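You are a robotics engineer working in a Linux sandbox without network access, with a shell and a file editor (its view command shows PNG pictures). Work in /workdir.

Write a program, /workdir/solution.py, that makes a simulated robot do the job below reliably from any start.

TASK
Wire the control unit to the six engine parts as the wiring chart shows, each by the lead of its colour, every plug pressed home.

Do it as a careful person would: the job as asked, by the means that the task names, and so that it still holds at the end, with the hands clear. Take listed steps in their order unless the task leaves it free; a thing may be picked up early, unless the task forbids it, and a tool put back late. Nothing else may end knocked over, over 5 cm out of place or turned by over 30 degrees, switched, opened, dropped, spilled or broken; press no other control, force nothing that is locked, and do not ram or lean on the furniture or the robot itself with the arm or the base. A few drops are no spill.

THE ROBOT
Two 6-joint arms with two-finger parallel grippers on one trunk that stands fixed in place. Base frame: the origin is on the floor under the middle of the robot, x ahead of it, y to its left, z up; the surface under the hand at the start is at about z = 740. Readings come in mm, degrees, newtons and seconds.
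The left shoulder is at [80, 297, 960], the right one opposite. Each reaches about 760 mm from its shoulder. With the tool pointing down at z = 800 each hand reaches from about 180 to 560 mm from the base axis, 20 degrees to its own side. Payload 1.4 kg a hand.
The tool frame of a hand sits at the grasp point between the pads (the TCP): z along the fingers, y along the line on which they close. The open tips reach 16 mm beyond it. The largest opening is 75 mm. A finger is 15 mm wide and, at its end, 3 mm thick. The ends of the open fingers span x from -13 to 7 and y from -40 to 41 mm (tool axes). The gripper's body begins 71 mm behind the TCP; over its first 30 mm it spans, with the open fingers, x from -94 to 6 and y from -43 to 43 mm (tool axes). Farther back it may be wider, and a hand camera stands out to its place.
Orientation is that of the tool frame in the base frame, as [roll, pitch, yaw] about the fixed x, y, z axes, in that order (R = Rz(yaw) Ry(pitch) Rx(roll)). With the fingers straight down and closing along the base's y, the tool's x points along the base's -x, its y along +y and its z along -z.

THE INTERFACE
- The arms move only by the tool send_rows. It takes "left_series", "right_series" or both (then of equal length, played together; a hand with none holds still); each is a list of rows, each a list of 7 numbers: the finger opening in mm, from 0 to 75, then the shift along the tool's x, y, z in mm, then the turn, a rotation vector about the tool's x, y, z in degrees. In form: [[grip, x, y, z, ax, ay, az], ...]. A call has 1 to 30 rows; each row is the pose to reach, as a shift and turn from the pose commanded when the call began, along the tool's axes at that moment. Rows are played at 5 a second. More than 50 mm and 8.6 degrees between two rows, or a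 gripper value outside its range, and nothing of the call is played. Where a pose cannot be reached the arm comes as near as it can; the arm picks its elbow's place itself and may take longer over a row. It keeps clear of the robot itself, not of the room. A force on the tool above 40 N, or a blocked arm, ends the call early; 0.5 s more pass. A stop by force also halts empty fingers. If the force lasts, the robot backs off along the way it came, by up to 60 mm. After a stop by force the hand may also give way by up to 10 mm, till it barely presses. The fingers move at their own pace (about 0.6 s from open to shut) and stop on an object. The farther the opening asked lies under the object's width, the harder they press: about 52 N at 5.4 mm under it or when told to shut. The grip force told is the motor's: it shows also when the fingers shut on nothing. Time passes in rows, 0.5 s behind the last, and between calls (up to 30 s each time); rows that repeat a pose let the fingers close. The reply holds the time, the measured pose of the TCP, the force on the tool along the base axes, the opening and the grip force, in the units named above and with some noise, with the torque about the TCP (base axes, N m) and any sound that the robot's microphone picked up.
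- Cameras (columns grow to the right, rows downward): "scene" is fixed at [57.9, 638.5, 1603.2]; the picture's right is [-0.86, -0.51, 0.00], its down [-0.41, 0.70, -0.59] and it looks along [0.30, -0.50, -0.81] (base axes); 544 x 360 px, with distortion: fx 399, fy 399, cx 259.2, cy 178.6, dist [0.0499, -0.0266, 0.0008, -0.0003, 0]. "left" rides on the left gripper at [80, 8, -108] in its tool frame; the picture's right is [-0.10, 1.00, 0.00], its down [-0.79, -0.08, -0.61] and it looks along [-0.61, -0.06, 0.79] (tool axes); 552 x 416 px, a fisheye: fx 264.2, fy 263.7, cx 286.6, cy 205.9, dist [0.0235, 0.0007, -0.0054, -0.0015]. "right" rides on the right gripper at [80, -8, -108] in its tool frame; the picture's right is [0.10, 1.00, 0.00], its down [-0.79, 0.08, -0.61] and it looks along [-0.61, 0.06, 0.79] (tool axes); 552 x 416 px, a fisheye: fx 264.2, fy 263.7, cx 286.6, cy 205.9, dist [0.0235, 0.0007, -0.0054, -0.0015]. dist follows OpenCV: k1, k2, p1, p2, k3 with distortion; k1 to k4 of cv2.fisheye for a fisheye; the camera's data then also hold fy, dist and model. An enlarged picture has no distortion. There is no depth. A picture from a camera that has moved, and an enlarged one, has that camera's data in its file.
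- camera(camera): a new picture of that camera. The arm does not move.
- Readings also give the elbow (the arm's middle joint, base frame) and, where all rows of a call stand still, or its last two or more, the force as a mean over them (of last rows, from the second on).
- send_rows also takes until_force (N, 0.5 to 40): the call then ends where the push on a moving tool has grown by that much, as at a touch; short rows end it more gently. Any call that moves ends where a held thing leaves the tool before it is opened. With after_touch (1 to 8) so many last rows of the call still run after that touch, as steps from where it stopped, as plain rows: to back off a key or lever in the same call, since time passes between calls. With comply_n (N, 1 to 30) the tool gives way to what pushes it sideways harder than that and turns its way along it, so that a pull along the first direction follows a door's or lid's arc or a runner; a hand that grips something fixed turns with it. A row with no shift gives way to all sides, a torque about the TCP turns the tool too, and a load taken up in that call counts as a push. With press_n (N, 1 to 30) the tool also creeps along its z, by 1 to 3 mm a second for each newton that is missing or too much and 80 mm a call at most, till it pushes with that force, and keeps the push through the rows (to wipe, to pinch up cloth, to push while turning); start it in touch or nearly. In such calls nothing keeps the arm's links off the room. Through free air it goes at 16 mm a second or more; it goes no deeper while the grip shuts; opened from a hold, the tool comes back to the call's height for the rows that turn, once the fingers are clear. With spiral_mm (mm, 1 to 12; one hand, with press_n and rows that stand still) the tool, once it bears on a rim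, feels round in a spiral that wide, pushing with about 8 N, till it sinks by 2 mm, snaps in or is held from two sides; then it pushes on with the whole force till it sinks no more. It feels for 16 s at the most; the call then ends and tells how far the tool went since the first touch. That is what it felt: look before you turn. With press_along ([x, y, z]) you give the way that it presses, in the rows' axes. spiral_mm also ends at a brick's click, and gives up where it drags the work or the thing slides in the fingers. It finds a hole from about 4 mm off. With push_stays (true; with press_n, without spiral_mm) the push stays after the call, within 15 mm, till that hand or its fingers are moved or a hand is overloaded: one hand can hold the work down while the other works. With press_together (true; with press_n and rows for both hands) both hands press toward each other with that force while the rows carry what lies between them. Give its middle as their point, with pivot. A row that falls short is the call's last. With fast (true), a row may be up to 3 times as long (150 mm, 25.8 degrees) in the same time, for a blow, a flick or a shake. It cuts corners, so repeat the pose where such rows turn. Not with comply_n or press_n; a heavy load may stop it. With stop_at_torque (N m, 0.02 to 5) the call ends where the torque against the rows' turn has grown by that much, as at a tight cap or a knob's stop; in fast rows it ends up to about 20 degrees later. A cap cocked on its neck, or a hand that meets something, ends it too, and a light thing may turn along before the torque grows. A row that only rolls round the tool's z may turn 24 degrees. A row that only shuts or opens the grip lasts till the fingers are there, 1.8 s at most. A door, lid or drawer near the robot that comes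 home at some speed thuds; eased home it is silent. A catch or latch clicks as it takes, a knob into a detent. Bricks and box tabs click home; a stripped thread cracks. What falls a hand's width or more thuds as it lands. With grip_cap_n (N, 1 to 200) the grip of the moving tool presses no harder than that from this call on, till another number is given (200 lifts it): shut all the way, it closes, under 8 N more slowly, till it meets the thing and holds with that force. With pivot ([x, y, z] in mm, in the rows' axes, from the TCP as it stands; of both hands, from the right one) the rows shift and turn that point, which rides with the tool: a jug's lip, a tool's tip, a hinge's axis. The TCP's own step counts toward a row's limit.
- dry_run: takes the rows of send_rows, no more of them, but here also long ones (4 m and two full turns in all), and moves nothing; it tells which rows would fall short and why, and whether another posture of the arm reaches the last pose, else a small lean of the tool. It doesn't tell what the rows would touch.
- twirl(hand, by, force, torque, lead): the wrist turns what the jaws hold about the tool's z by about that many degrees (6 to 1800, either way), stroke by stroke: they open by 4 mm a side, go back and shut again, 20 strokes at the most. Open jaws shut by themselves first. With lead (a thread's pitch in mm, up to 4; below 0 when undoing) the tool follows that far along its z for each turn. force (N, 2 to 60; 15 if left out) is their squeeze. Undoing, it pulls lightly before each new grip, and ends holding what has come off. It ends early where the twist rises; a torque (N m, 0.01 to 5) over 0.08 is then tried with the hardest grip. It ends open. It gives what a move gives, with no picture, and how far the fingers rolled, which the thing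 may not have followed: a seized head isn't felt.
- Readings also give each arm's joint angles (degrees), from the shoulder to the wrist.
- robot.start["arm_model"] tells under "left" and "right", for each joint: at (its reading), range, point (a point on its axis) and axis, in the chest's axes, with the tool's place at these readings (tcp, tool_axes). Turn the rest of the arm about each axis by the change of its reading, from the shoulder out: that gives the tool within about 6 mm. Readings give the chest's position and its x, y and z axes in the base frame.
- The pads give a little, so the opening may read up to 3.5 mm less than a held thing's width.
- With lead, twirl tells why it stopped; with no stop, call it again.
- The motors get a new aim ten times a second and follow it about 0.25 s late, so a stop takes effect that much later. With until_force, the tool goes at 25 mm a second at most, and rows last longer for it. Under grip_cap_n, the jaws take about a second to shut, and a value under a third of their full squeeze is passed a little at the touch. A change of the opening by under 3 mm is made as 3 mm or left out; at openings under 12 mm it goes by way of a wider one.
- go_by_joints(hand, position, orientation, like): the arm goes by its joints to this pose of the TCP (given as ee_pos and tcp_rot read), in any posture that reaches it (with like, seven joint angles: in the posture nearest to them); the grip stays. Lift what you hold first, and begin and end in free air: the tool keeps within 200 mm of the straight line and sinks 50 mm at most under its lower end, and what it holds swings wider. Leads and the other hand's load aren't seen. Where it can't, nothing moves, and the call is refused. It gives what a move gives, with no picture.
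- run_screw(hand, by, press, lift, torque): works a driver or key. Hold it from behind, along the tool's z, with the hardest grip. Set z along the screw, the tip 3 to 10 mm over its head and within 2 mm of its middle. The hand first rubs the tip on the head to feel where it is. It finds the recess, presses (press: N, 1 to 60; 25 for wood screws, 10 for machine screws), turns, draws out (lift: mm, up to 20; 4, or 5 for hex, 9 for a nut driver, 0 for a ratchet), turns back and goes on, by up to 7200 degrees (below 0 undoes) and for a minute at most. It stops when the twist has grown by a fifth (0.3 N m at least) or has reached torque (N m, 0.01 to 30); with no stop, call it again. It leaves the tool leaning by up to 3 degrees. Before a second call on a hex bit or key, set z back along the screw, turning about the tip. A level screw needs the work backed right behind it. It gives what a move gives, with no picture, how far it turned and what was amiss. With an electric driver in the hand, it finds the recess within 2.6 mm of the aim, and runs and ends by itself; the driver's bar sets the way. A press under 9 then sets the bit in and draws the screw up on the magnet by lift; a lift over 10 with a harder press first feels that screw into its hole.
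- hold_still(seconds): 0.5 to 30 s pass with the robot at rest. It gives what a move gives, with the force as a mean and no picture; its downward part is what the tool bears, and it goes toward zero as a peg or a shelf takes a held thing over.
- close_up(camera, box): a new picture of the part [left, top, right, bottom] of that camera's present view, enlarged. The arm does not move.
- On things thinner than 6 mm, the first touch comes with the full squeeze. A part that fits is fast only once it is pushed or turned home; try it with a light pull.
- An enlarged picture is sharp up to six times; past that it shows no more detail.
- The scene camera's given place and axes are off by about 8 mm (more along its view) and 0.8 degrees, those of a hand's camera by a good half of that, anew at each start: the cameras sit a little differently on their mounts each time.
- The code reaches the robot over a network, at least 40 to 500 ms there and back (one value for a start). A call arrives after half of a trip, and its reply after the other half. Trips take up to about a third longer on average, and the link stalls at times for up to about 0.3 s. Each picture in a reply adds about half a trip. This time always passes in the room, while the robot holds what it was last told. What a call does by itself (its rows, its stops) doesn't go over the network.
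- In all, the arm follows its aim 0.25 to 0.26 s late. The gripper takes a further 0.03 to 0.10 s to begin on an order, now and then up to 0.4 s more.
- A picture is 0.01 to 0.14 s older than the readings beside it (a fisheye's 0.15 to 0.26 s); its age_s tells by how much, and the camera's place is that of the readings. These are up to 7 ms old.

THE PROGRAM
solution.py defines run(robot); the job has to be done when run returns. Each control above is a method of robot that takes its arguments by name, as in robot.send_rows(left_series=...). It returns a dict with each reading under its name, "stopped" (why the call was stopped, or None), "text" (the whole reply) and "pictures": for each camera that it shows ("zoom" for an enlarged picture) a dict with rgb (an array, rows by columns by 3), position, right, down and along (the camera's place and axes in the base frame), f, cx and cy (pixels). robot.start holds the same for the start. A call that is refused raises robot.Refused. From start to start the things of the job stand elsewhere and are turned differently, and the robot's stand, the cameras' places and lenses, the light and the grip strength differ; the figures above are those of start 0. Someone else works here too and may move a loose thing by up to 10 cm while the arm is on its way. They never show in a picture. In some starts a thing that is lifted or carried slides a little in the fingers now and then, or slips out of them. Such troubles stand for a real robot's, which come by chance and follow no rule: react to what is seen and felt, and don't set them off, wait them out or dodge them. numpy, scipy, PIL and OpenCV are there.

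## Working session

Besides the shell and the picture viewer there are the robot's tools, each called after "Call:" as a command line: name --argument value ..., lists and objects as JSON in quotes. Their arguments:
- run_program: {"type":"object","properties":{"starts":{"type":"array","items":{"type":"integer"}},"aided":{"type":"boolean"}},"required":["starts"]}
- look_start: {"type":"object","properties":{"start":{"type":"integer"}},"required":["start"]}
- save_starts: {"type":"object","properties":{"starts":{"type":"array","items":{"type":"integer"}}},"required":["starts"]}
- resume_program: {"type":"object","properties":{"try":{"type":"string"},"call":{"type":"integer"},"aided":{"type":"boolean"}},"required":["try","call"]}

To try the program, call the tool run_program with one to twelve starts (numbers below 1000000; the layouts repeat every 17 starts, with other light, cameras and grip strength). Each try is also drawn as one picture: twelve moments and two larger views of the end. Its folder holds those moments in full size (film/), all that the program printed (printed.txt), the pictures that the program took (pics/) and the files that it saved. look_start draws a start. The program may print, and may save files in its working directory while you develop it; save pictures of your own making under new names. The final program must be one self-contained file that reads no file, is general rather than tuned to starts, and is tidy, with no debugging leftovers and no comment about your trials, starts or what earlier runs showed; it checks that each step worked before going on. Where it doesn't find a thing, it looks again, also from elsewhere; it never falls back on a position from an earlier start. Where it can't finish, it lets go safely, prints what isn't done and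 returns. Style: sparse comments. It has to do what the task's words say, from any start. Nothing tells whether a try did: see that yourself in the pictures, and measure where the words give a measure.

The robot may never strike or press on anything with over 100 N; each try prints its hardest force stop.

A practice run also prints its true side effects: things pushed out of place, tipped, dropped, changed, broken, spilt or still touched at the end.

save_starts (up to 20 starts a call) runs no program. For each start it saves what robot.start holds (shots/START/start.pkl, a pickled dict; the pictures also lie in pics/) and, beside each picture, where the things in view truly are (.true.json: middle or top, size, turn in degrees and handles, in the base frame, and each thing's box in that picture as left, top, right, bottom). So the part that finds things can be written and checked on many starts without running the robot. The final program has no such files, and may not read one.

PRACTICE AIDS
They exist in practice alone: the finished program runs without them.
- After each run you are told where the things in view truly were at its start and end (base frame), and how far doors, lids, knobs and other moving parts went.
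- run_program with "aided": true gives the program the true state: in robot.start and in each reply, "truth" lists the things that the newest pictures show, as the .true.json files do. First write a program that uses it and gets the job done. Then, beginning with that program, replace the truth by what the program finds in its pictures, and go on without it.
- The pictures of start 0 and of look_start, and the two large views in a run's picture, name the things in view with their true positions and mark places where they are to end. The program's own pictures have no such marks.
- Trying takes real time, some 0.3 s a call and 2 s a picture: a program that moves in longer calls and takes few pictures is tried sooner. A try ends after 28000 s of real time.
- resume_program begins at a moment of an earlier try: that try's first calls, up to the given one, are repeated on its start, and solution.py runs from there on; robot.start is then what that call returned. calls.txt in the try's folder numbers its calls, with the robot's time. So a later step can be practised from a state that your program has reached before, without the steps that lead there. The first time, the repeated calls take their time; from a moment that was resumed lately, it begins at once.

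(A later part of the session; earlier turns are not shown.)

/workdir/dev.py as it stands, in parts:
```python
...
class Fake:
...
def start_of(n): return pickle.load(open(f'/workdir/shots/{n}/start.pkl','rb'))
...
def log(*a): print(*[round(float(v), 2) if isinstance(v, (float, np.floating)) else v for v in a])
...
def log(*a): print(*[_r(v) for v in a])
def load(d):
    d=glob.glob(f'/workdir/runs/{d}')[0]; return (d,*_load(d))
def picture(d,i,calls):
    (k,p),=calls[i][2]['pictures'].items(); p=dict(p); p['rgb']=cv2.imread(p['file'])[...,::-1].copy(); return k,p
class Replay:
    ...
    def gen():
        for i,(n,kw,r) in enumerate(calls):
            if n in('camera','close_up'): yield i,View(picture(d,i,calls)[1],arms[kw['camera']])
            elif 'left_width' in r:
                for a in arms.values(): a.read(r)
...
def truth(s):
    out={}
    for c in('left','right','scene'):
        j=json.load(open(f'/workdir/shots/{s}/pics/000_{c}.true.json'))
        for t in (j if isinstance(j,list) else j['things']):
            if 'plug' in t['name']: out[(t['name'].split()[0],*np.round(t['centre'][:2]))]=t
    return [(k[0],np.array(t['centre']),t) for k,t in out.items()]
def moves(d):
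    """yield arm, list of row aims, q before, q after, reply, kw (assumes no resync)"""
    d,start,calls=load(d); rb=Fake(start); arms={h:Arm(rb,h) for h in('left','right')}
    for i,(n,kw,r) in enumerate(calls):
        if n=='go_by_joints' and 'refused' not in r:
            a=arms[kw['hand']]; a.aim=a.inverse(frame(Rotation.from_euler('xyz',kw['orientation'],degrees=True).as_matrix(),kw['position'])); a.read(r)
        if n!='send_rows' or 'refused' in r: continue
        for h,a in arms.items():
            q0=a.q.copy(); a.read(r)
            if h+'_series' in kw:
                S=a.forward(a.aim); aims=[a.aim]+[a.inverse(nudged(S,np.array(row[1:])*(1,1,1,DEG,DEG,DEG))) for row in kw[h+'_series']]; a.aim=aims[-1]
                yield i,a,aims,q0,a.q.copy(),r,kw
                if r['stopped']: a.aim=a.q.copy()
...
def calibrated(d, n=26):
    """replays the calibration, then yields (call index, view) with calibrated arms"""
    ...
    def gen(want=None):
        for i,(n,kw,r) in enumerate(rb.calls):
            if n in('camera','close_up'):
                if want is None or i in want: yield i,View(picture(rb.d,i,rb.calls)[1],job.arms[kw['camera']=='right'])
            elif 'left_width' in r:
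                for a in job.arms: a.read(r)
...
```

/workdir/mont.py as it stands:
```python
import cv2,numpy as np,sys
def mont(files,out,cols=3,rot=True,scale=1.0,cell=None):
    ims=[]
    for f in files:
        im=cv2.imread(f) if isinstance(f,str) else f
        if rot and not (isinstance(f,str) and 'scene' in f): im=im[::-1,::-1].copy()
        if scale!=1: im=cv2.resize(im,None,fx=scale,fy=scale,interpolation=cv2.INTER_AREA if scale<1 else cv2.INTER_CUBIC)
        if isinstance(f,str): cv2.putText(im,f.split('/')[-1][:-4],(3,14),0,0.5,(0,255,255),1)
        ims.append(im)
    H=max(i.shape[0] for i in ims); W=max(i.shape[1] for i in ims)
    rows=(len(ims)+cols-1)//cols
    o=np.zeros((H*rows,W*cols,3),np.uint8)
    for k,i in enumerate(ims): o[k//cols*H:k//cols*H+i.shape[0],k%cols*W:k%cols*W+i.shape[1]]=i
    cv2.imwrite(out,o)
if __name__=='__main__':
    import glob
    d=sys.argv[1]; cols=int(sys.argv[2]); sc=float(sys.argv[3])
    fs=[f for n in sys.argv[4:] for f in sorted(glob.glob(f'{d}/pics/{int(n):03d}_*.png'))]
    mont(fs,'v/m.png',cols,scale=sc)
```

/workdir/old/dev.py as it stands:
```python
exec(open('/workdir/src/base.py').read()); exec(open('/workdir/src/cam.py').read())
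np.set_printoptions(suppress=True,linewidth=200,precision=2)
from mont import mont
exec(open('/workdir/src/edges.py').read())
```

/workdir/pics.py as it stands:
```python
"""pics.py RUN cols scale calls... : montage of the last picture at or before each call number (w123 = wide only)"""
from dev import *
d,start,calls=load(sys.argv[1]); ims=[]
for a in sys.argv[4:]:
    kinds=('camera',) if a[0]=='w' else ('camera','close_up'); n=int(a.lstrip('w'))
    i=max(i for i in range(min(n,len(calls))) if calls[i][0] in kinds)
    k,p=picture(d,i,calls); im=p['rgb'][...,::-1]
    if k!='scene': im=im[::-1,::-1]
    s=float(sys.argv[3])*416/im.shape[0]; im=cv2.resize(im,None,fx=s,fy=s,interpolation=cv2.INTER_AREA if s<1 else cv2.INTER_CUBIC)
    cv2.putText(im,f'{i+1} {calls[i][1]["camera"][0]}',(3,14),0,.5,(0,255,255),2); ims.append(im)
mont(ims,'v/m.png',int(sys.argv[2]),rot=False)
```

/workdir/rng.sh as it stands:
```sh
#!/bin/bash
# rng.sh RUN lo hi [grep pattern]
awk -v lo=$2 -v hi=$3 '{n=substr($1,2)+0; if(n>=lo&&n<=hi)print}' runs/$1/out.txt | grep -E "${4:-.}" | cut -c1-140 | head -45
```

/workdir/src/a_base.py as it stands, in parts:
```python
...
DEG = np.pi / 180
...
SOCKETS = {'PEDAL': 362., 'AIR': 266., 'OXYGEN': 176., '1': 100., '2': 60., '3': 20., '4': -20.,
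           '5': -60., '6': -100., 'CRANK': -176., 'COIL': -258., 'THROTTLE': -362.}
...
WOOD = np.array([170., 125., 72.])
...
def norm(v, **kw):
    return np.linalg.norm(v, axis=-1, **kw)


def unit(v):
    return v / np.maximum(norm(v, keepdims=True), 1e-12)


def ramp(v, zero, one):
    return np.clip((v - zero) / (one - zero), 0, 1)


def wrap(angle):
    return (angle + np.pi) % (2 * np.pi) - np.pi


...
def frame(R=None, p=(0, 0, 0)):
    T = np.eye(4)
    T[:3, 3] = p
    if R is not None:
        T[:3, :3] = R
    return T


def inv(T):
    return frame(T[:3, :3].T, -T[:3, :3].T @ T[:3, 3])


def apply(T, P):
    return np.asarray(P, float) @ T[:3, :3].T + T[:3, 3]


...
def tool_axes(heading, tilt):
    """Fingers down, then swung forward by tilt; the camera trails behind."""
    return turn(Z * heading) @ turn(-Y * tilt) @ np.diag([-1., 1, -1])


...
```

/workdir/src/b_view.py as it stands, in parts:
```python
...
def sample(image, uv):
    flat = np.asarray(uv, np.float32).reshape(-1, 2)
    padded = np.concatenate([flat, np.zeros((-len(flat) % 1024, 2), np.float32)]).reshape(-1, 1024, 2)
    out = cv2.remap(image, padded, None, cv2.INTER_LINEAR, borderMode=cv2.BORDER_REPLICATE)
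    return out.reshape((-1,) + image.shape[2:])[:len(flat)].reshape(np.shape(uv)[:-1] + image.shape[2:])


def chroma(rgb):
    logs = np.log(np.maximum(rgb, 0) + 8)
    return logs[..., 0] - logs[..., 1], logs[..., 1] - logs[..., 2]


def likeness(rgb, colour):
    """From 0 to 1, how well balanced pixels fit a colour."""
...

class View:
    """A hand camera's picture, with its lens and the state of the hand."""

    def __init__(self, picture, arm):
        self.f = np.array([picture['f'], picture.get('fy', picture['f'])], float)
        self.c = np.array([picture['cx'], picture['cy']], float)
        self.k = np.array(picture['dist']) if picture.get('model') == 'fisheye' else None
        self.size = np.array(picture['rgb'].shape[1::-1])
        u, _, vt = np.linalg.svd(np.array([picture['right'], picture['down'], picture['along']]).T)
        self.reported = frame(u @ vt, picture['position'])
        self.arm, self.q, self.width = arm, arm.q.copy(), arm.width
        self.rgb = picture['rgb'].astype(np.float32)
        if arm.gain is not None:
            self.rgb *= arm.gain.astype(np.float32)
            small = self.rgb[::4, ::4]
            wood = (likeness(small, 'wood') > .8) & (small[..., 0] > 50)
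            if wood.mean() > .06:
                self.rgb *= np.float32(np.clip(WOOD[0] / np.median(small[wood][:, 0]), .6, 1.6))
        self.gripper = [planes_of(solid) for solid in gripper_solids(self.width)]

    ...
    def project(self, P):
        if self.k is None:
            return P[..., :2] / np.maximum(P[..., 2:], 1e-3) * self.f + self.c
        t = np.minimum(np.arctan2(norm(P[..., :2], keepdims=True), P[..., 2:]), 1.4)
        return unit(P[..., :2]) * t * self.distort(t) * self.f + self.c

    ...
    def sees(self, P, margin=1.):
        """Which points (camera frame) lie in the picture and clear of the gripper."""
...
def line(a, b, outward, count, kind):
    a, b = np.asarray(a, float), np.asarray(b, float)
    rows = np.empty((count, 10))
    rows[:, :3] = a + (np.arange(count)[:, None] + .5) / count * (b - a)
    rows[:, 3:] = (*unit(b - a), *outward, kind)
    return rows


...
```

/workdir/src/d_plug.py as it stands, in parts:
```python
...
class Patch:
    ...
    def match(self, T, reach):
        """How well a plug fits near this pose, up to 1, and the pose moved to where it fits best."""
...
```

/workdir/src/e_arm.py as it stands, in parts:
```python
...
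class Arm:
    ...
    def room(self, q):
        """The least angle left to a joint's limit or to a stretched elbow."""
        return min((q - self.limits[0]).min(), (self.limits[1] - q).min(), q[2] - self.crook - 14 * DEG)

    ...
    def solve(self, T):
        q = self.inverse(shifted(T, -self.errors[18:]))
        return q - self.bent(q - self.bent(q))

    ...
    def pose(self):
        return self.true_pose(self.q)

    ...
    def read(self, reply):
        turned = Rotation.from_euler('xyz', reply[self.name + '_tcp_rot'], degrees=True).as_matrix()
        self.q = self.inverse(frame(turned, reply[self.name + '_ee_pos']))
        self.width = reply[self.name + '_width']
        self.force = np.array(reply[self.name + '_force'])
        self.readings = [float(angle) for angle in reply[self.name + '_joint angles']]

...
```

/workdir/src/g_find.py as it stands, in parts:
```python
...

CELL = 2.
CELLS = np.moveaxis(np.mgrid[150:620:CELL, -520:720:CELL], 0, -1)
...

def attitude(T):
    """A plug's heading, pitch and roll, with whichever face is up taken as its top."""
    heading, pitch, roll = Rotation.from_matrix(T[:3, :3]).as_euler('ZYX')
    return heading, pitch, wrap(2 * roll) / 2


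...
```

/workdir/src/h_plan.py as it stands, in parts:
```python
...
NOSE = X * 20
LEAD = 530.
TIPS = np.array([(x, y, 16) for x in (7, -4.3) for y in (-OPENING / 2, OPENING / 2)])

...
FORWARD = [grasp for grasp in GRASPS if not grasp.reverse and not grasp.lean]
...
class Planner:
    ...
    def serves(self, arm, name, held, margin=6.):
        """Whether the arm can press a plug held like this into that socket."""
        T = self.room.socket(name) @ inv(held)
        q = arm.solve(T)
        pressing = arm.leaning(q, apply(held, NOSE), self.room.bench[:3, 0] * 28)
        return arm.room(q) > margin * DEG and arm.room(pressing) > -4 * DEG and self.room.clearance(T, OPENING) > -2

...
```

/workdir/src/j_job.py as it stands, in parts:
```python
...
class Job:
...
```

View /workdir/v/m8.png

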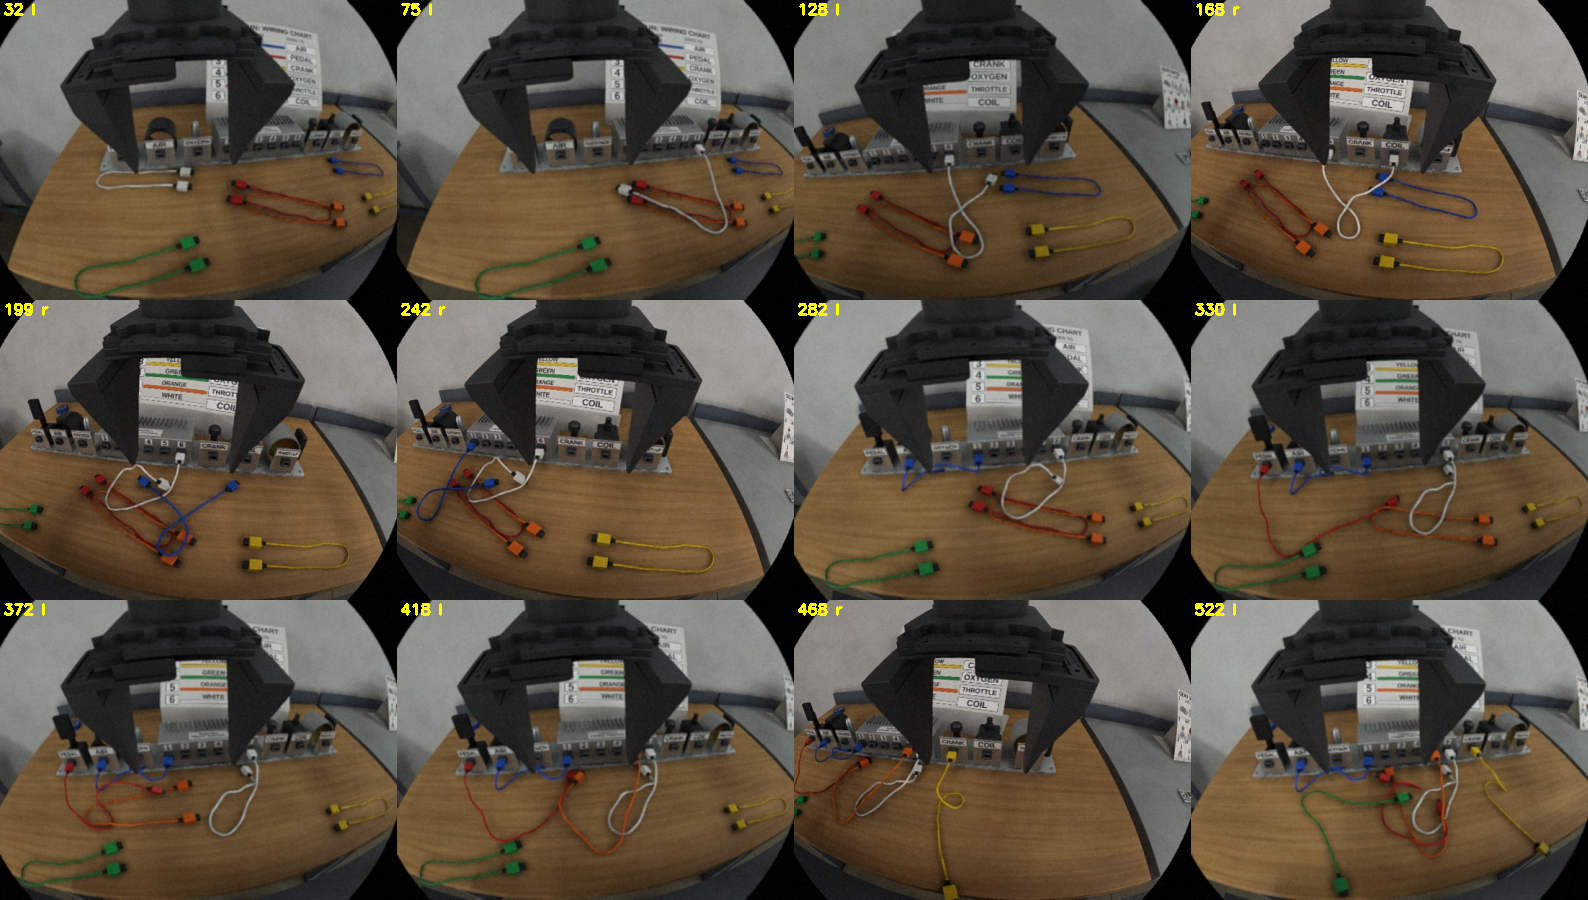

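View /workdir/v/m.png

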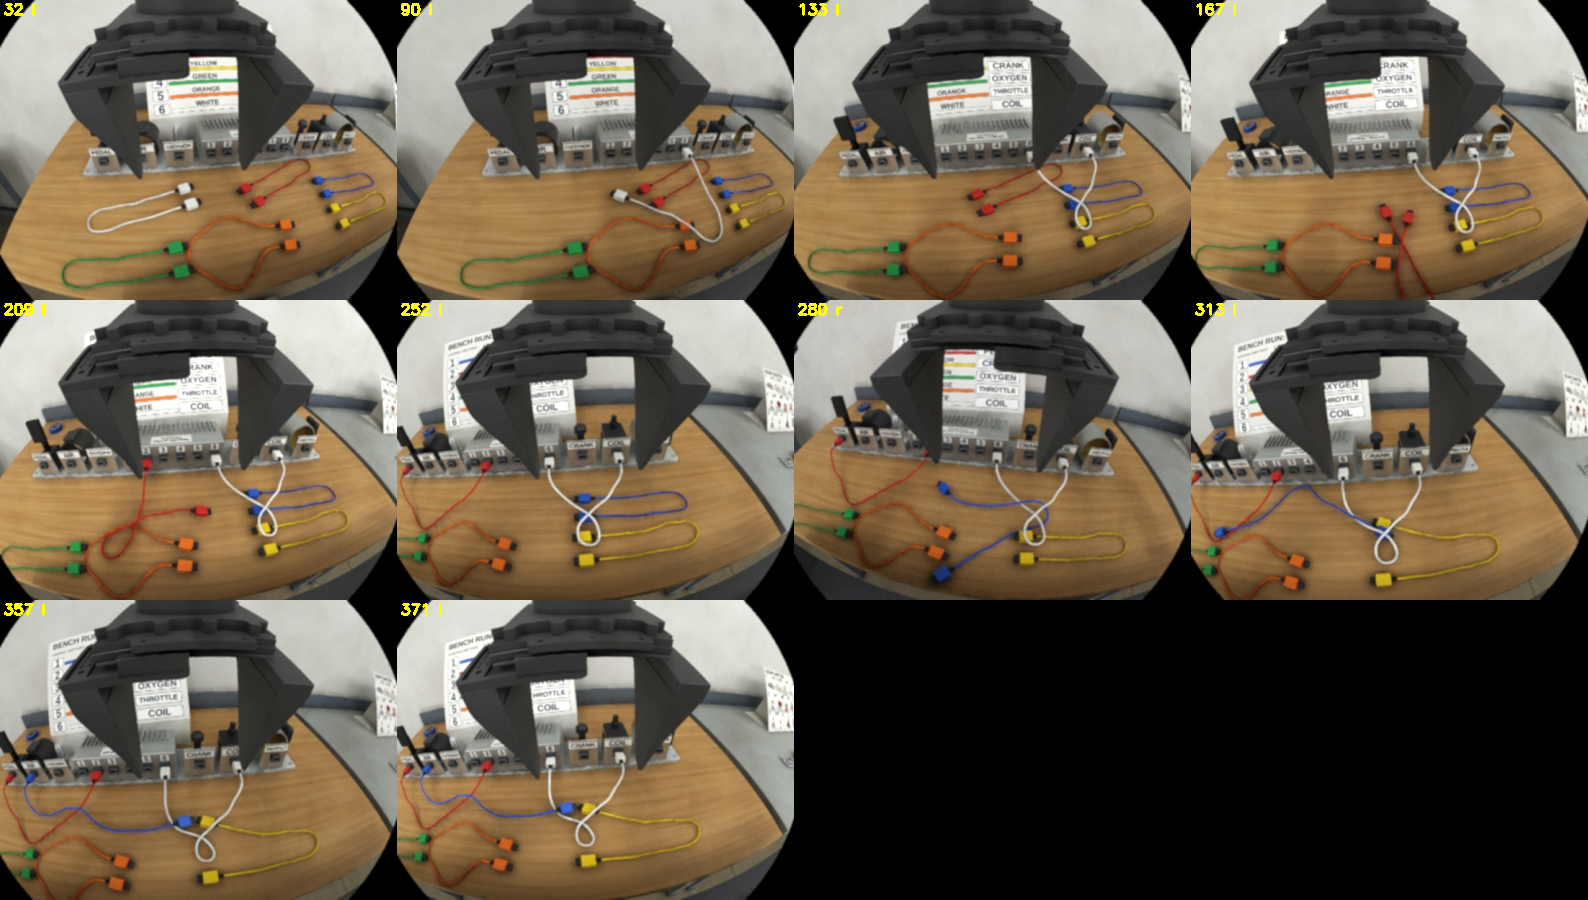

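```bash
cd /workdir && cat > t25.py <<'E'
from dev import *
job=Job(Fake(start_of(0)))
for a in job.arms: print(a.name,(a.limits/DEG).round().tolist())
for bx,by in((485,0),(485,150),(570,0),(570,150)):
    job.calibration.bench=frame(p=(bx,by,787))
    for a in job.arms:
        print(bx,by,a.name,[(n,*[g.name[0] for g in FORWARD if job.planner.serves(a,n,g.held)][:1]) for n in SOCKETS if any(job.planner.serves(a,n,g.held) for g in FORWARD)])
a=job.arms[0]
for z,t in((756,0),(756,15),(1060,0),(1060,20),(1060,40)):
    ok=[r for r in range(100,800,10) if a.room(a.solve(frame(tool_axes(0,t*DEG),(80+r,297,z))))>3*DEG]; print(z,t,ok[0],ok[-1])
T=[]
for s in range(17):
    j=json.load(open(f'/workdir/shots/{s}/pics/000_scene.true.json')); j=j if isinstance(j,list) else j['things']
    T.append([(t['name'],t.get('centre') or t.get('top')) for t in j if 'lead' not in t['name'] and 'plug' not in t['name']])
print(T[0])
E
python3 t25.py
```

```text
left [[-173.0, -88.0, 2.0, -88.0, -88.0, -118.0], [148.0, 118.0, 175.0, 88.0, 88.0, 118.0]]
right [[-148.0, -88.0, 2.0, -88.0, -88.0, -118.0], [173.0, 118.0, 175.0, 88.0, 88.0, 118.0]]
485 0 left [('PEDAL', 31), ('AIR', 31), ('OXYGEN', 31), ('1', 31), ('2', 31), ('3', 31), ('4', 31), ('5', 31), ('6', 31)]
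485 0 right [('1', 31), ('2', 31), ('3', 31), ('4', 31), ('5', 31), ('6', 31), ('CRANK', 31), ('COIL', 31), ('THROTTLE', 31)]
485 150 left [('PEDAL', 31), ('AIR', 31), ('OXYGEN', 31), ('1', 31), ('2', 31), ('3', 31), ('4', 31), ('5', 31), ('6', 31), ('CRANK', 31), ('COIL', 31)]
485 150 right [('4', 38), ('5', 31), ('6', 31), ('CRANK', 31), ('COIL', 31), ('THROTTLE', 31)]
570 0 left [('PEDAL', 31), ('AIR', 31), ('OXYGEN', 31), ('1', 31), ('2', 31), ('3', 31), ('4', 31), ('5', 38)]
570 0 right [('2', 38), ('3', 31), ('4', 31), ('5', 31), ('6', 31), ('CRANK', 31), ('COIL', 31), ('THROTTLE', 31)]
570 150 left [('PEDAL', 31), ('AIR', 31), ('OXYGEN', 31), ('1', 31), ('2', 31), ('3', 31), ('4', 31), ('5', 31), ('6', 31), ('CRANK', 31)]
570 150 right [('6', 38), ('CRANK', 31), ('COIL', 31), ('THROTTLE', 31)]
756 0 100 460
756 15 110 520Traceback (most recent call last):
  File "/workdir/t25.py", line 10, in <module>
    ok=[r for r in range(100,800,10) if a.room(a.solve(frame(tool_axes(0,t*DEG),(80+r,297,z))))>3*DEG]; print(z,t,ok[0],ok[-1])
                                                                                                                  ~~^^^
IndexError: list index out of range
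```

```bash
cd /workdir && cat > t26.py <<'E'
from dev import *
ims=[]
for s in range(17):
    p=start_of(s)['pictures']['scene']; R=np.array([p['right'],p['down'],p['along']])
    tr=truth(s); 
    g=np.moveaxis(np.mgrid[760:120:-4,1000:-560:-4],0,-1); P=(np.dstack([g,np.full(g.shape[:2],742)])-p['position'])@R.T
    K=np.array([[p['f'],0,p['cx']],[0,p.get('fy',p['f']),p['cy']],[0,0,1.]])
    uv=cv2.projectPoints(P.reshape(-1,3).astype(float),np.zeros(3),np.zeros(3),K,np.array(p['dist']))[0].reshape(*g.shape).astype(np.float32)
    im=cv2.remap(p['rgb'][...,::-1].copy(),uv,None,cv2.INTER_LINEAR)
    for y in range(-400,1000,200): cv2.line(im,((1000-y)//4,150),((1000-y)//4,160),(0,255,255)); cv2.putText(im,str(y),((1000-y)//4-10,148),0,.3,(0,255,255))
    cv2.putText(im,str(s),(3,14),0,.5,(0,255,255),2); ims.append(im)
mont(ims,'v/m.png',4,rot=False)
E
python3 t26.py
```

```text
(no output)
```

View /workdir/v/m.png

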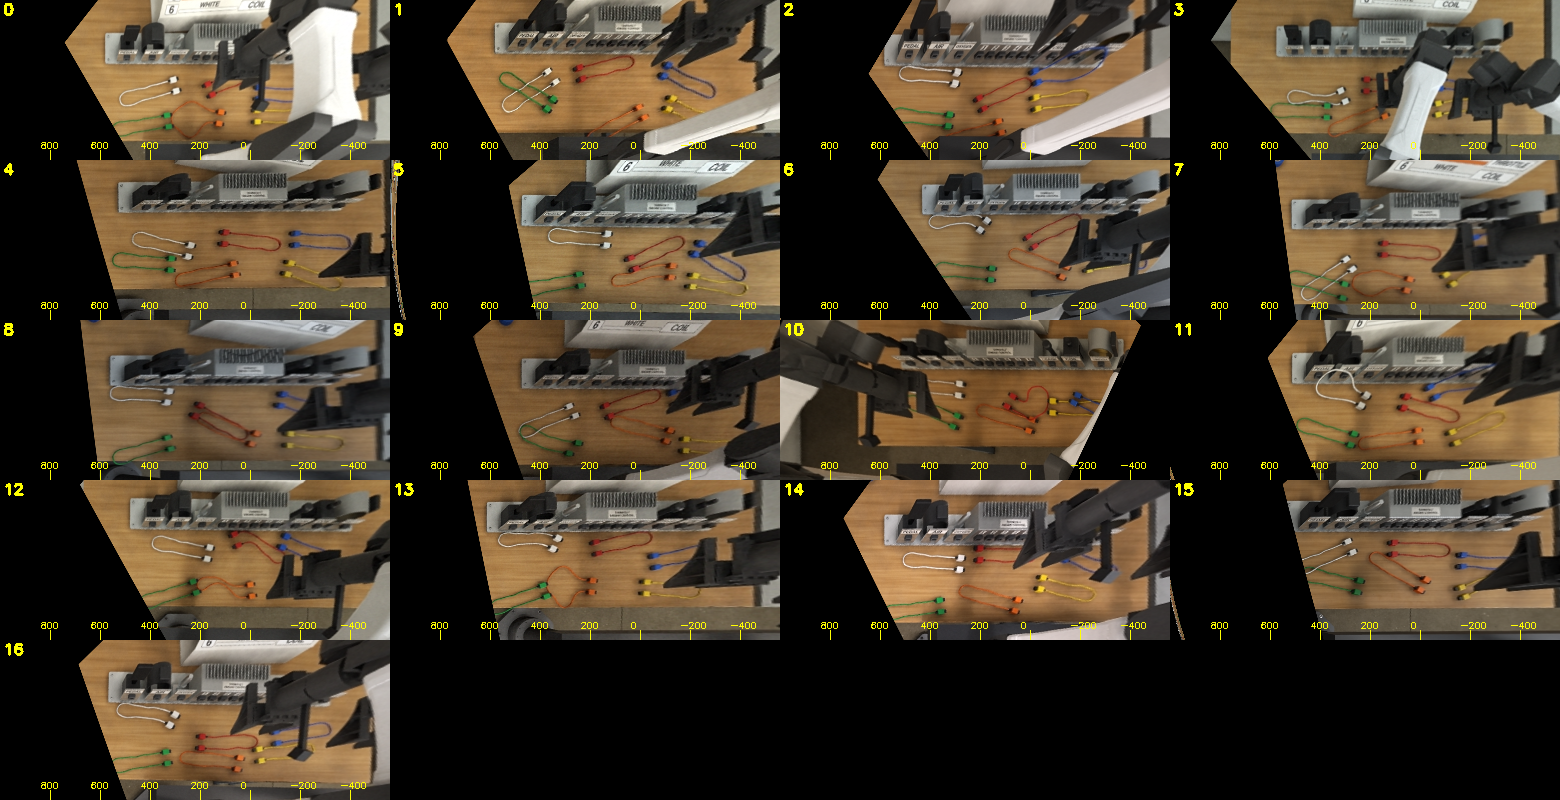

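```bash
cd /workdir && cat > t25.py <<'E'
from dev import *
job=Job(Fake(start_of(0)))
a=job.arms[0]
for z in (756,900,960,1000,1030,1060,1100):
  o=[]
  for t in (0,10,20,30,45):
    ok=[r for r in range(100,800,10) if a.room(a.solve(frame(tool_axes(0,t*DEG),(80+r,297,z))))>3*DEG]; o.append((t,*ok[:1],*ok[-1:]))
  print(z,o)
print(a.base,a.offset,a.upper,a.fore,a.link,a.reach,a.crook/DEG)
E
python3 t25.py
```

```text
756 [(0, 100, 460), (10, 100, 500), (20, 140, 540), (30, 180, 590), (45, 240, 640)]
900 [(0, 100, 420), (10, 100, 470), (20, 100, 510), (30, 100, 560), (45, 100, 620)]
960 [(0, 100, 370), (10, 100, 440), (20, 100, 490), (30, 100, 530), (45, 100, 600)]
1000 [(0, 110, 310), (10, 100, 400), (20, 100, 460), (30, 100, 510), (45, 100, 580)]
1030 [(0,), (10, 120, 360), (20, 100, 440), (30, 100, 490), (45, 100, 570)]
1060 [(0,), (10, 230, 250), (20, 120, 400), (30, 100, 470), (45, 100, 550)]
1100 [(0,), (10,), (20, 220, 300), (30, 130, 430), (45, 100, 510)]
[ 59.9 299.9 959.7] 19.991248085099645 263.9948105550563 252.2599651153547 73.98963275446442 [ 44.06  -0.   166.29] 13.751002876837441
```

```bash
cd /workdir && cat > t27.py <<'E'
from dev import *
import re
S={}; maps=[]
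for s in (0,1,2,3,5,8):
    d=f'020_start{s}'; job,gen=calibrated(d); want={}
    for l in open(f'runs/{d}/out.txt'):
        m=re.match(r'\[(\d+)\] inspect (\w+) (\S+) (\S+) \[(.*?)\] \[(.*?)\]',l)
        if m and float(m[4])>.7: want[int(m[1])-1]=(m[2],np.array(m[5].split(),float))
    rb=Replay(d); wide=[i for i,c in enumerate(rb.calls) if c[0]=='camera' and i>26][:2]
    for i,v in gen(set(want)|set(wide)):
        if i in wide:
            g=np.moveaxis(np.mgrid[120:-380:-3,800:-620:-3],0,-1); P=apply(inv(v.pose)@job.room.bench,np.dstack([g,np.full(g.shape[:2],-47.)]))
            im=np.clip(sample(v.rgb,v.project(P))*v.sees(P,None)[...,None],0,255)[...,::-1].astype(np.uint8).copy()
            for y in range(-600,800,200): cv2.putText(im,'|'+str(y),((800-y)//3-2,162),0,.35,(0,255,255))
            cv2.line(im,(0,425//3),(20,425//3),(0,255,255))
            if i==wide[0]: maps.append(im)
            continue
        c,p=want[i]; u=v.project(apply(inv(v.pose),p)); r=8*v.f[0]/norm(p-v.pose[:3,3])
        pts=u+np.random.uniform(-r,r,(60,2))*.8; rgb=sample(v.rgb,pts); rgb=rgb[likeness(rgb,'dark')<.5] if c!='white' else rgb
        S.setdefault(c,[]).append(rgb)
        pts=u+unit(np.random.randn(40,2))*r*np.random.uniform(3,5,(40,1)); S.setdefault('wood',[]).append(sample(v.rgb,pts))
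pickle.dump(S,open('colours.pkl','wb'))
im=np.full((520,700,3),255,np.uint8)
col=dict(red=(0,0,255),orange=(0,140,255),yellow=(0,200,200),green=(0,160,0),blue=(255,0,0),white=(150,150,150),wood=(0,0,0))
for k in range(-2,5): cv2.line(im,(int(250+k*100),0),(int(250+k*100),520),(220,220,220)); cv2.line(im,(0,int(330-k*100)),(700,int(330-k*100)),(220,220,220))
for c in ['wood']+list(col)[:-1]:
    a,b=chroma(np.vstack(S[c]))
    for x,y in zip(a,b): cv2.circle(im,(int(250+x*200),int(330-y*200)),1,col[c])
    print(c,len(S[c]),np.percentile(a,[5,50,95]),np.percentile(b,[5,50,95]),np.percentile(np.vstack(S[c]).max(1),[5,50,95]))
mont(maps,'v/m2.png',2,rot=False); m=cv2.imread('v/m2.png'); m=np.pad(m,((0,520-m.shape[0]),(0,0),(0,0)))
cv2.imwrite('v/m.png',np.hstack([im,m]))
E
python3 t27.py
```

```text
wood 215 [-0.01  0.29  0.37] [0.07 0.5  0.6 ] [ 72.56 163.74 211.18]
red 39 [1.01 1.34 1.62] [0.09 0.16 0.36] [151.99 200.5  245.82]
orange 22 [0.35 0.78 0.97] [0.16 1.07 1.63] [129.71 238.18 268.48]
yellow 34 [0.15 0.18 0.24] [1.16 1.74 2.14] [198.3  245.09 278.8 ]
green 25 [-1.48 -1.18 -0.8 ] [0.64 0.78 0.94] [110.82 153.66 178.06]
blue 56 [-0.76 -0.62 -0.41] [-0.78 -0.7  -0.57] [147.38 191.04 219.47]
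white 39 [-0.01  0.02  0.06] [0.05 0.09 0.14] [ 37.16 238.6  284.32]
```

View /workdir/v/m.png

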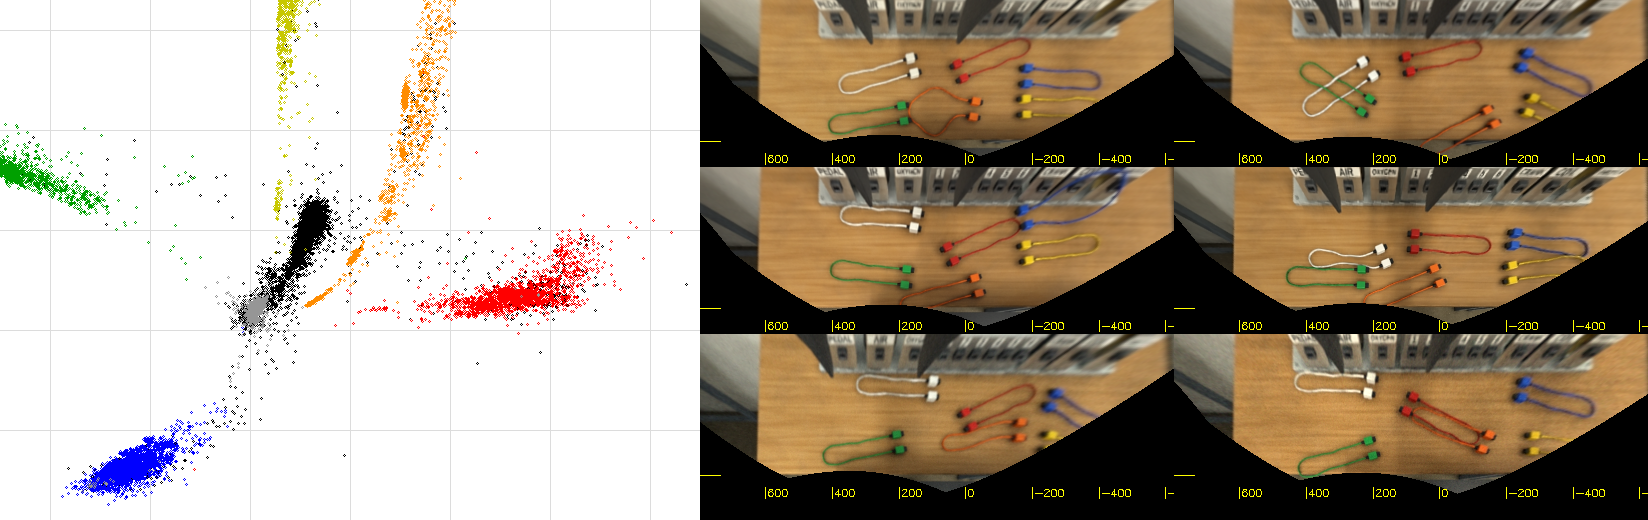

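```bash
cd /workdir && cat > t28.py <<'E'
from dev import *
S=pickle.load(open('colours.pkl','rb'))
for g in (1,1.6,2.2):
  print('gamma',g)
  for c in ('red','orange','wood','yellow','green','blue','white'):
    v=np.vstack(S[c]); 
    if c=='wood': v=v[(likeness(v,'dark')<.1)]
    L=(np.maximum(v,0)/255)**g; hsv=cv2.cvtColor(L[None].astype(np.float32),cv2.COLOR_RGB2HSV)[0]; h=(hsv[:,0]+60)%360-60; s=1-v.min(1)/v.max(1)
    lo=s<np.percentile(s,15)
    print(f'{c:7s} hue',np.percentile(h,[2,10,50,90,98]).round(0),'hue of pale',np.percentile(h[lo],[5,50,95]).round(0),'sat',np.percentile(s,[2,10,50,90]) if g==1 else '')
E
python3 t28.py; ./rng.sh 020_start2 34 50; ./rng.sh 020_start2 94 106; python3 pics.py 020_start2 5 0.66 w34 36 39 45 90 96 99 w105 166 169
```

```text
gamma 1
red     hue [2. 2. 3. 4. 6.] hue of pale [2. 3. 6.] sat [0.66 0.73 0.81 0.88]
orange  hue [15. 17. 20. 22. 22.] hue of pale [15. 16. 19.] sat [0.37 0.59 0.88 0.95]
wood    hue [  3.  30.  32.  35. 221.] hue of pale [31. 33. 57.] sat [0.13 0.5  0.59 0.65]
yellow  hue [42. 45. 49. 50. 50.] hue of pale [44. 48. 50.] sat [0.57 0.82 0.88 0.91]
green   hue [123. 128. 132. 134. 135.] hue of pale [116. 129. 133.] sat [0.56 0.62 0.73 0.79]
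blue    hue [219. 220. 221. 223. 225.] hue of pale [219. 222. 226.] sat [0.62 0.68 0.76 0.8 ]
white   hue [ 31.  40.  49.  61. 109.] hue of pale [44. 56. 77.] sat [0.05 0.07 0.11 0.16]
gamma 1.6
red     hue [1. 1. 2. 2. 3.] hue of pale [1. 2. 5.] sat 
orange  hue [10. 11. 14. 15. 15.] hue of pale [13. 14. 15.] sat 
wood    hue [  2.  26.  29.  32. 226.] hue of pale [28. 30. 57.] sat 
yellow  hue [35. 40. 44. 46. 47.] hue of pale [40. 44. 47.] sat 
green   hue [122. 126. 129. 130. 131.] hue of pale [117. 127. 130.] sat 
blue    hue [224. 225. 226. 228. 229.] hue of pale [223. 226. 229.] sat 
white   hue [ 30.  40.  48.  61. 109.] hue of pale [44. 56. 77.] sat 
gamma 2.2
red     hue [0. 1. 1. 1. 2.] hue of pale [1. 1. 4.] sat 
orange  hue [ 5.  6.  9. 12. 13.] hue of pale [11. 12. 13.] sat 
wood    hue [  1.  22.  25.  29. 231.] hue of pale [25. 27. 57.] sat 
yellow  hue [30. 35. 40. 42. 43.] hue of pale [36. 40. 43.] sat 
green   hue [122. 124. 126. 127. 128.] hue of pale [117. 125. 128.] sat 
blue    hue [227. 229. 230. 232. 232.] hue of pale [227. 229. 232.] sat 
white   hue [ 30.  39.  48.  61. 110.] hue of pale [44. 56. 77.] sat 
[34] inspect blue 0.7 0.93 [429.03 -30.54 744.97] [103.86  -2.21   1.19]
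[34] PLAN blue [429.03 -30.54 744.97] 103.86 right (31 False -10) None 15.25
[37] inspect blue 0.69 0.77 [426.77 -30.37 746.83] [104.16  -0.41   0.48]
[40] inspect blue 0.64 0.83 [425.99 -29.38 746.79] [104.26  -0.68   0.28]
[47] TROUBLE the right arm stopped short: stopped in row 3 (right hand): the force on the tool passed its limit at 40 N (the readings are fr
[94] inspect white 0.72 1.0 [420.73 303.98 745.21] [-101.76   -0.46   -1.3 ]
[94] PLAN white [420.73 303.98 745.21] -101.76 left (31 False 0) 6 2.09
[96] inspect white 0.35 0.8 [418.27 302.44 747.33] [-101.49   -0.58   -1.24]
[99] inspect white 0.43 0.17 [414.19 300.34 747.12] [55.21 -1.19  0.8 ]
[99] TROUBLE the white plug has moved
[103] blobs white ((0.98 [418. 302. 747.]) (0.97 [464. 294. 747.]) (0.84 [488. 468. 747.]) (0.67 [490. -52. 747.]))
[104] inspect white 0.73 1.0 [420.85 303.38 745.44] [-101.99   -0.42   -1.17]
[105] inspect white 0.69 0.94 [465.4  293.97 745.49] [-101.97   -0.33   -2.46]
[105] PLAN white [420.85 303.38 745.44] -101.99 left (31 False 0) 6 7.11
```

View /workdir/v/m.png

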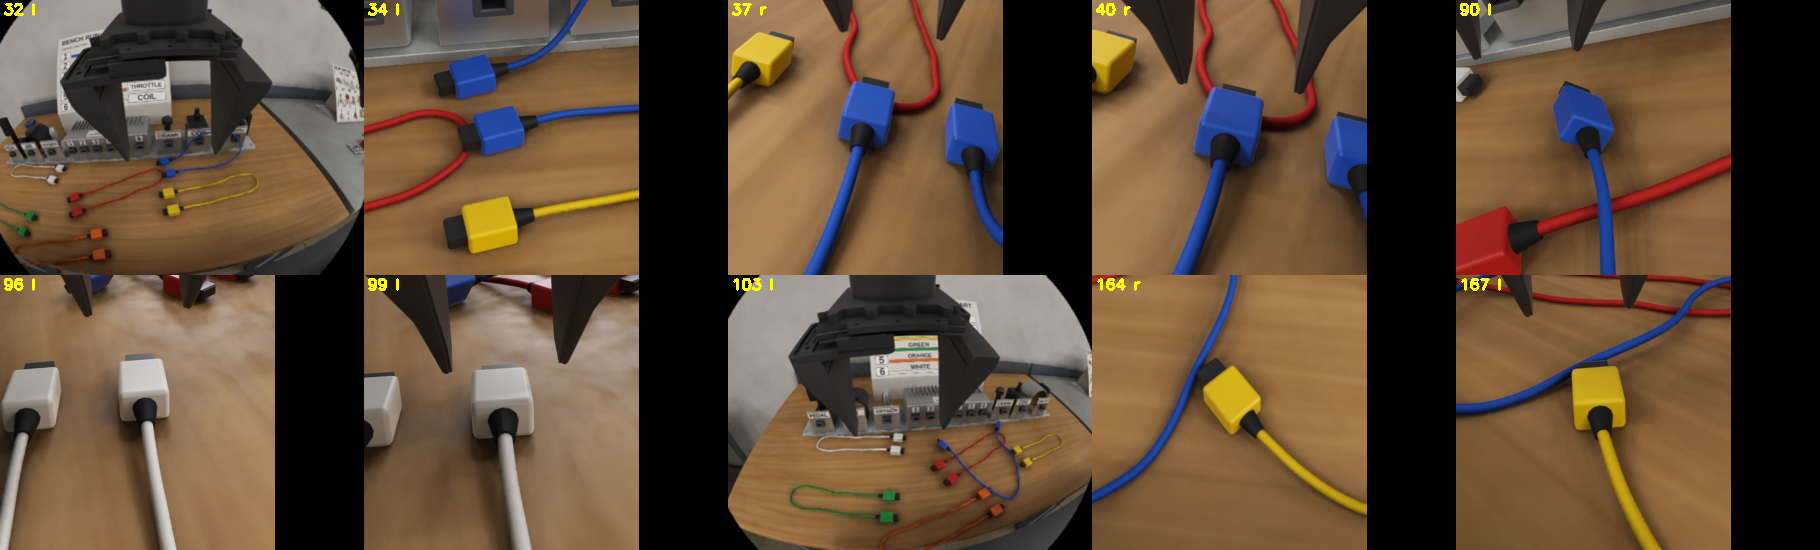

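```bash
cd /workdir && mkdir -p old && cp -r src old/src020 && python3 - <<'E'
import re
p='src/b_view.py'; s=open(p).read()
a=s.index('def chroma'); b=s.index('class View')
s=s[:a]+'''# Where each hue begins, is sure from and to, and ends, in degrees.
HUES = {'red': (-35, -20, 8, 13), 'orange': (8, 13, 23, 27), 'wood': (23, 27, 37, 41), 'yellow': (37, 41, 60, 70),
        'green': (70, 95, 160, 180), 'blue': (190, 205, 250, 270)}


def likeness(rgb, colour):
    """From 0 to 1, how well balanced pixels fit a colour."""
    hue, saturation, value = cv2.cvtColor(np.float32(rgb).reshape(1, -1, 3), cv2.COLOR_RGB2HSV).T.reshape(3, *rgb.shape[:-1])
    if colour == 'white':
        return ramp(saturation, .28, .18) * ramp(value, 100, 145)
    if colour == 'dark':
        return ramp(saturation * value / (value + 10), .42, .27) * ramp(value, 150, 105)
    pale = .12 if colour == 'wood' else .35 if colour == 'yellow' else .22
    return np.interp((hue + 60) % 360 - 60, HUES[colour], (0, 1, 1, 0)) * ramp(saturation, pale, pale + .14) * ramp(value, 25, 50)


'''+s[b:]
s=s.replace("wood = (likeness(small, 'wood') > .8) & (small[..., 0] > 50)","wood = (likeness(small, 'wood') > .8) & (small[..., 0] > 50) & (small[..., 2] < .6 * small[..., 0])")
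open(p,'w').write(s)
E
cat > src/g_map.py <<'E'
# ---------------------------------------------------------------- leads on the table

CELL = 2.
CELLS = np.moveaxis(np.mgrid[-380:60:CELL, -680:680:CELL], 0, -1)
CABLE_RADIUS = 2.3
LEAD = 535.
STRIDE = 5.
# The way in which a thin cable shifts the wood's colour, and how far that may be off, in degrees.
TINTS = {'red': (-15, 22), 'orange': (36, 22), 'yellow': (100, 25), 'green': (165, 30), 'blue': (245, 35), 'white': (243, 30)}


def on_map(image, places):
    return sample(image, (places[..., 1::-1] - CELLS[0, 0, ::-1]) / CELL)


def disc(radius):
    r = int(radius / CELL + 1)
    weights = ramp(norm(np.moveaxis(np.mgrid[-r:r + 1, -r:r + 1], 0, -1)) * CELL, radius + 1, radius - 1)
    return (weights / weights.sum()).astype(np.float32)


def tints(rgb):
    """How much each pixel of a flat picture is tinted toward each lead's colour, against the wood round it."""
    logs, wood = np.log(np.maximum(rgb, 0) + 8), np.float32(likeness(rgb, 'wood') > .9)[..., None]
    ground = cv2.GaussianBlur(np.dstack([logs * wood, wood]), (0, 0), 9) + 1e-3 * np.r_[np.log(WOOD + 8), 1]
    red, green, blue = np.moveaxis(cv2.GaussianBlur(logs, (0, 0), .6) - ground[..., :3] / ground[..., 3:], -1, 0)
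    way, size = np.arctan2(green - blue, red - green), np.hypot(green - blue, red - green)
    masks = {colour: ramp(size, .07, .26) * ramp(np.abs(wrap(way - angle * DEG)), (off + 10) * DEG, (off - 6) * DEG)
             for colour, (angle, off) in TINTS.items()}
    masks['white'] *= ramp(red + green, -.1, .15)
    masks['blue'] *= ramp(red - blue, -.25, -.6) * ramp(red, 0, -.15)
    return {colour: np.float32(mask) for colour, mask in masks.items()}


def trace(mask, start, headings, length):
    """The smooth path from a plug's middle that keeps best to a cable."""
    ridge = cv2.GaussianBlur(mask, (0, 0), .9)
    ridge = np.minimum(1.3 * ridge, 1) - .5 * cv2.GaussianBlur(mask, (0, 0), 4)
    bends = np.array([0, 5, -5, 11, -11, 20, -20]) * DEG
    paths, scores = np.tile(start[:2], (len(headings), 1, 1)), np.zeros(len(headings))
    for step in range(int(length / STRIDE)):
        options = bends[:3] if step < 5 else bends
        ahead = (headings[:, None] + options).ravel()
        places = paths[:, -1].repeat(len(options), 0) + STRIDE * np.c_[np.cos(ahead), np.sin(ahead)]
        gains = (scores[:, None] - 2.5 * options ** 2).ravel() + on_map(ridge, places) * (step > 3)
        order = np.argsort(-gains)
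        _, first = np.unique(np.rint(np.c_[places / 2.5, wrap(ahead) / .15])[order] @ (1e6, 1e3, 1), return_index=True)
        keep = order[np.sort(first)[:500]]
        paths, headings, scores = np.concatenate([paths[keep // len(options)], places[keep, None]], 1), ahead[keep], gains[keep]
    return paths[0]
E
cat > t29.py <<'E'
from dev import *
D=[]
for s in (0,1,2,3,5,8):
    d=f'020_start{s}'; job,gen=calibrated(d); rb=Replay(d); wide=[i for i,c in enumerate(rb.calls) if c[0]=='camera' and i>26]
    for i,v in gen(set(wide)):
        if v.pose[2,3]<1030: continue
        P=apply(inv(v.pose)@job.room.bench,np.dstack([CELLS,np.full(CELLS.shape[:2],-44.)]))
        seen=v.sees(P[::2,::2],3.).repeat(2,0).repeat(2,1)
        D.append((s,i+1,sample(v.rgb,v.project(P)).astype(np.float16),seen&(norm(P)<560),apply(inv(job.room.bench),v.pose[:3,3])))
pickle.dump(D,open('flat.pkl','wb')); print([(d[0],d[1]) for d in D])
E
mv src/g_find.py src/h_find.py; mv src/h_plan.py src/i_plan.py; python3 - <<'E'
p='/workdir/src/h_find.py'; s=open(p).read()
a=s.index('CELL = 2.'); b=s.index('def attitude')
open(p,'w').write(s[:a]+s[b:])
p='/workdir/src/i_plan.py'; s=open(p).read(); open(p,'w').write(s.replace('LEAD = 530.\n',''))
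E
python3 t29.py
```

```text
[(0, 28), (0, 30), (0, 32), (0, 90), (0, 133), (0, 167), (0, 209), (0, 252), (0, 280), (0, 309), (0, 313), (0, 355), (0, 357), (0, 362), (0, 371), (1, 28), (1, 30), (1, 33), (1, 59), (1, 102), (1, 147), (1, 177), (1, 223), (1, 225), (1, 227), (1, 229), (1, 233), (1, 236), (1, 238), (1, 240), (1, 242), (1, 244), (1, 246), (1, 248), (1, 251), (1, 255), (1, 259), (1, 261), (1, 263), (1, 267), (1, 269), (1, 271), (1, 275), (1, 279), (1, 299), (1, 340), (1, 365), (1, 369), (1, 390), (1, 418), (1, 462), (1, 464), (1, 466), (1, 470), (1, 474), (1, 477), (1, 480), (1, 482), (1, 484), (1, 488), (1, 491), (1, 494), (1, 497), (1, 544), (1, 554), (1, 564), (1, 566), (1, 568), (1, 570), (1, 572), (1, 574), (1, 576), (1, 578), (1, 580), (1, 582), (1, 584), (1, 586), (1, 589), (1, 592), (1, 640), (1, 645), (1, 650), (1, 652), (1, 655), (1, 658), (1, 661), (1, 664), (1, 667), (1, 669), (1, 671), (1, 674), (1, 676), (1, 678), (1, 680), (1, 683), (1, 686), (1, 689), (1, 691), (1, 693), (1, 696), (1, 699), (1, 702), (1, 705), (1, 707), (1, 709), (1, 711), (1, 714), (1, 718), (1, 722), (1, 724), (1, 726), (1, 729), (1, 732), (1, 736), (1, 739), (1, 741), (1, 751), (2, 28), (2, 30), (2, 32), (2, 52), (2, 86), (2, 92), (2, 103), (2, 119), (2, 163), (2, 176), (2, 183), (2, 219), (3, 28), (3, 30), (3, 33), (3, 60), (3, 79), (3, 125), (3, 170), (3, 213), (3, 257), (3, 300), (3, 311), (3, 317), (5, 28), (5, 30), (5, 32), (5, 34), (8, 28), (8, 30), (8, 32), (8, 75), (8, 128), (8, 168), (8, 199), (8, 242), (8, 282), (8, 330), (8, 360), (8, 372), (8, 418), (8, 421), (8, 426), (8, 468), (8, 476), (8, 483), (8, 489), (8, 522), (8, 533), (8, 543), (8, 555), (8, 566), (8, 576), (8, 584), (8, 678), (8, 681), (8, 708), (8, 711), (8, 740), (8, 743)]
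```

```bash
cd /workdir && cat > t30.py <<'E'
from dev import *
D={(d[0],d[1]):d for d in pickle.load(open('flat.pkl','rb'))}
COL=dict(red=(0,0,255),orange=(0,140,255),yellow=(0,255,255),green=(0,200,0),blue=(255,80,0),white=(255,255,255))
def blobs(rgb,seen,colour):
    mask=(likeness(rgb,colour)*seen).astype(np.float32)
    full=cv2.filter2D(mask,-1,disc(10))-.6*np.maximum(cv2.filter2D(mask,-1,disc(34))-.3,0)
    full=cv2.GaussianBlur(full,(0,0),1.5)
    rows,columns=np.nonzero((full==cv2.dilate(full,np.ones((15,15),np.uint8)))&(full>.55))
    return sorted(((full[r,c],CELLS[r,c]) for r,c in zip(rows,columns)),key=lambda b:-b[0])
ims=[]
for key in eval(sys.argv[1]):
    s,i,rgb,seen,eye=D[key]; rgb=rgb.astype(np.float32); seen=seen&(CELLS[...,0]<4)
    t=time.time(); M=tints(rgb)
    im=np.clip(rgb*seen[...,None],0,255)[...,::-1].astype(np.uint8); mk=np.zeros_like(im)
    for c in M: M[c]*=seen; mk=np.maximum(mk,(M[c][...,None]*COL[c]).astype(np.uint8))
    im=cv2.resize(im,None,fx=1.5,fy=1.5); mk=cv2.resize(mk,None,fx=1.5,fy=1.5)
    for c in M:
        for f,p in blobs(rgb,seen,c)[:1]:
            path=trace(M[c],p,np.arange(0,360,10)*DEG,535); uv=((path-CELLS[0,0])[:,::-1]/CELL+.5)*1.5-.5
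            cv2.polylines(im,[(uv*16).astype(np.int32)],False,(0,0,0),1,cv2.LINE_AA,4); cv2.circle(im,tuple(uv[53].astype(int)),4,COL[c],1);  cv2.circle(im,tuple(uv[0].astype(int)),3,(0,0,0),-1)
    c=int((eye[1]+680)/CELL*1.5); o=np.hstack([np.pad(x,((0,0),(300,300),(0,0)))[30:300,c+20:c+580][::-1,::-1] for x in (im,mk)[:int(sys.argv[2])]]).copy()
    cv2.putText(o,str(key),(3,14),0,.5,(0,255,255),1); ims.append(o)
print(time.time()-t)
mont(ims,'v/m.png',3 if sys.argv[2]=='1' else 1,rot=False)
E
python3 t30.py "[(0,30),(1,28),(2,30),(8,30)]" 2
```

```text
0.8086652755737305
```

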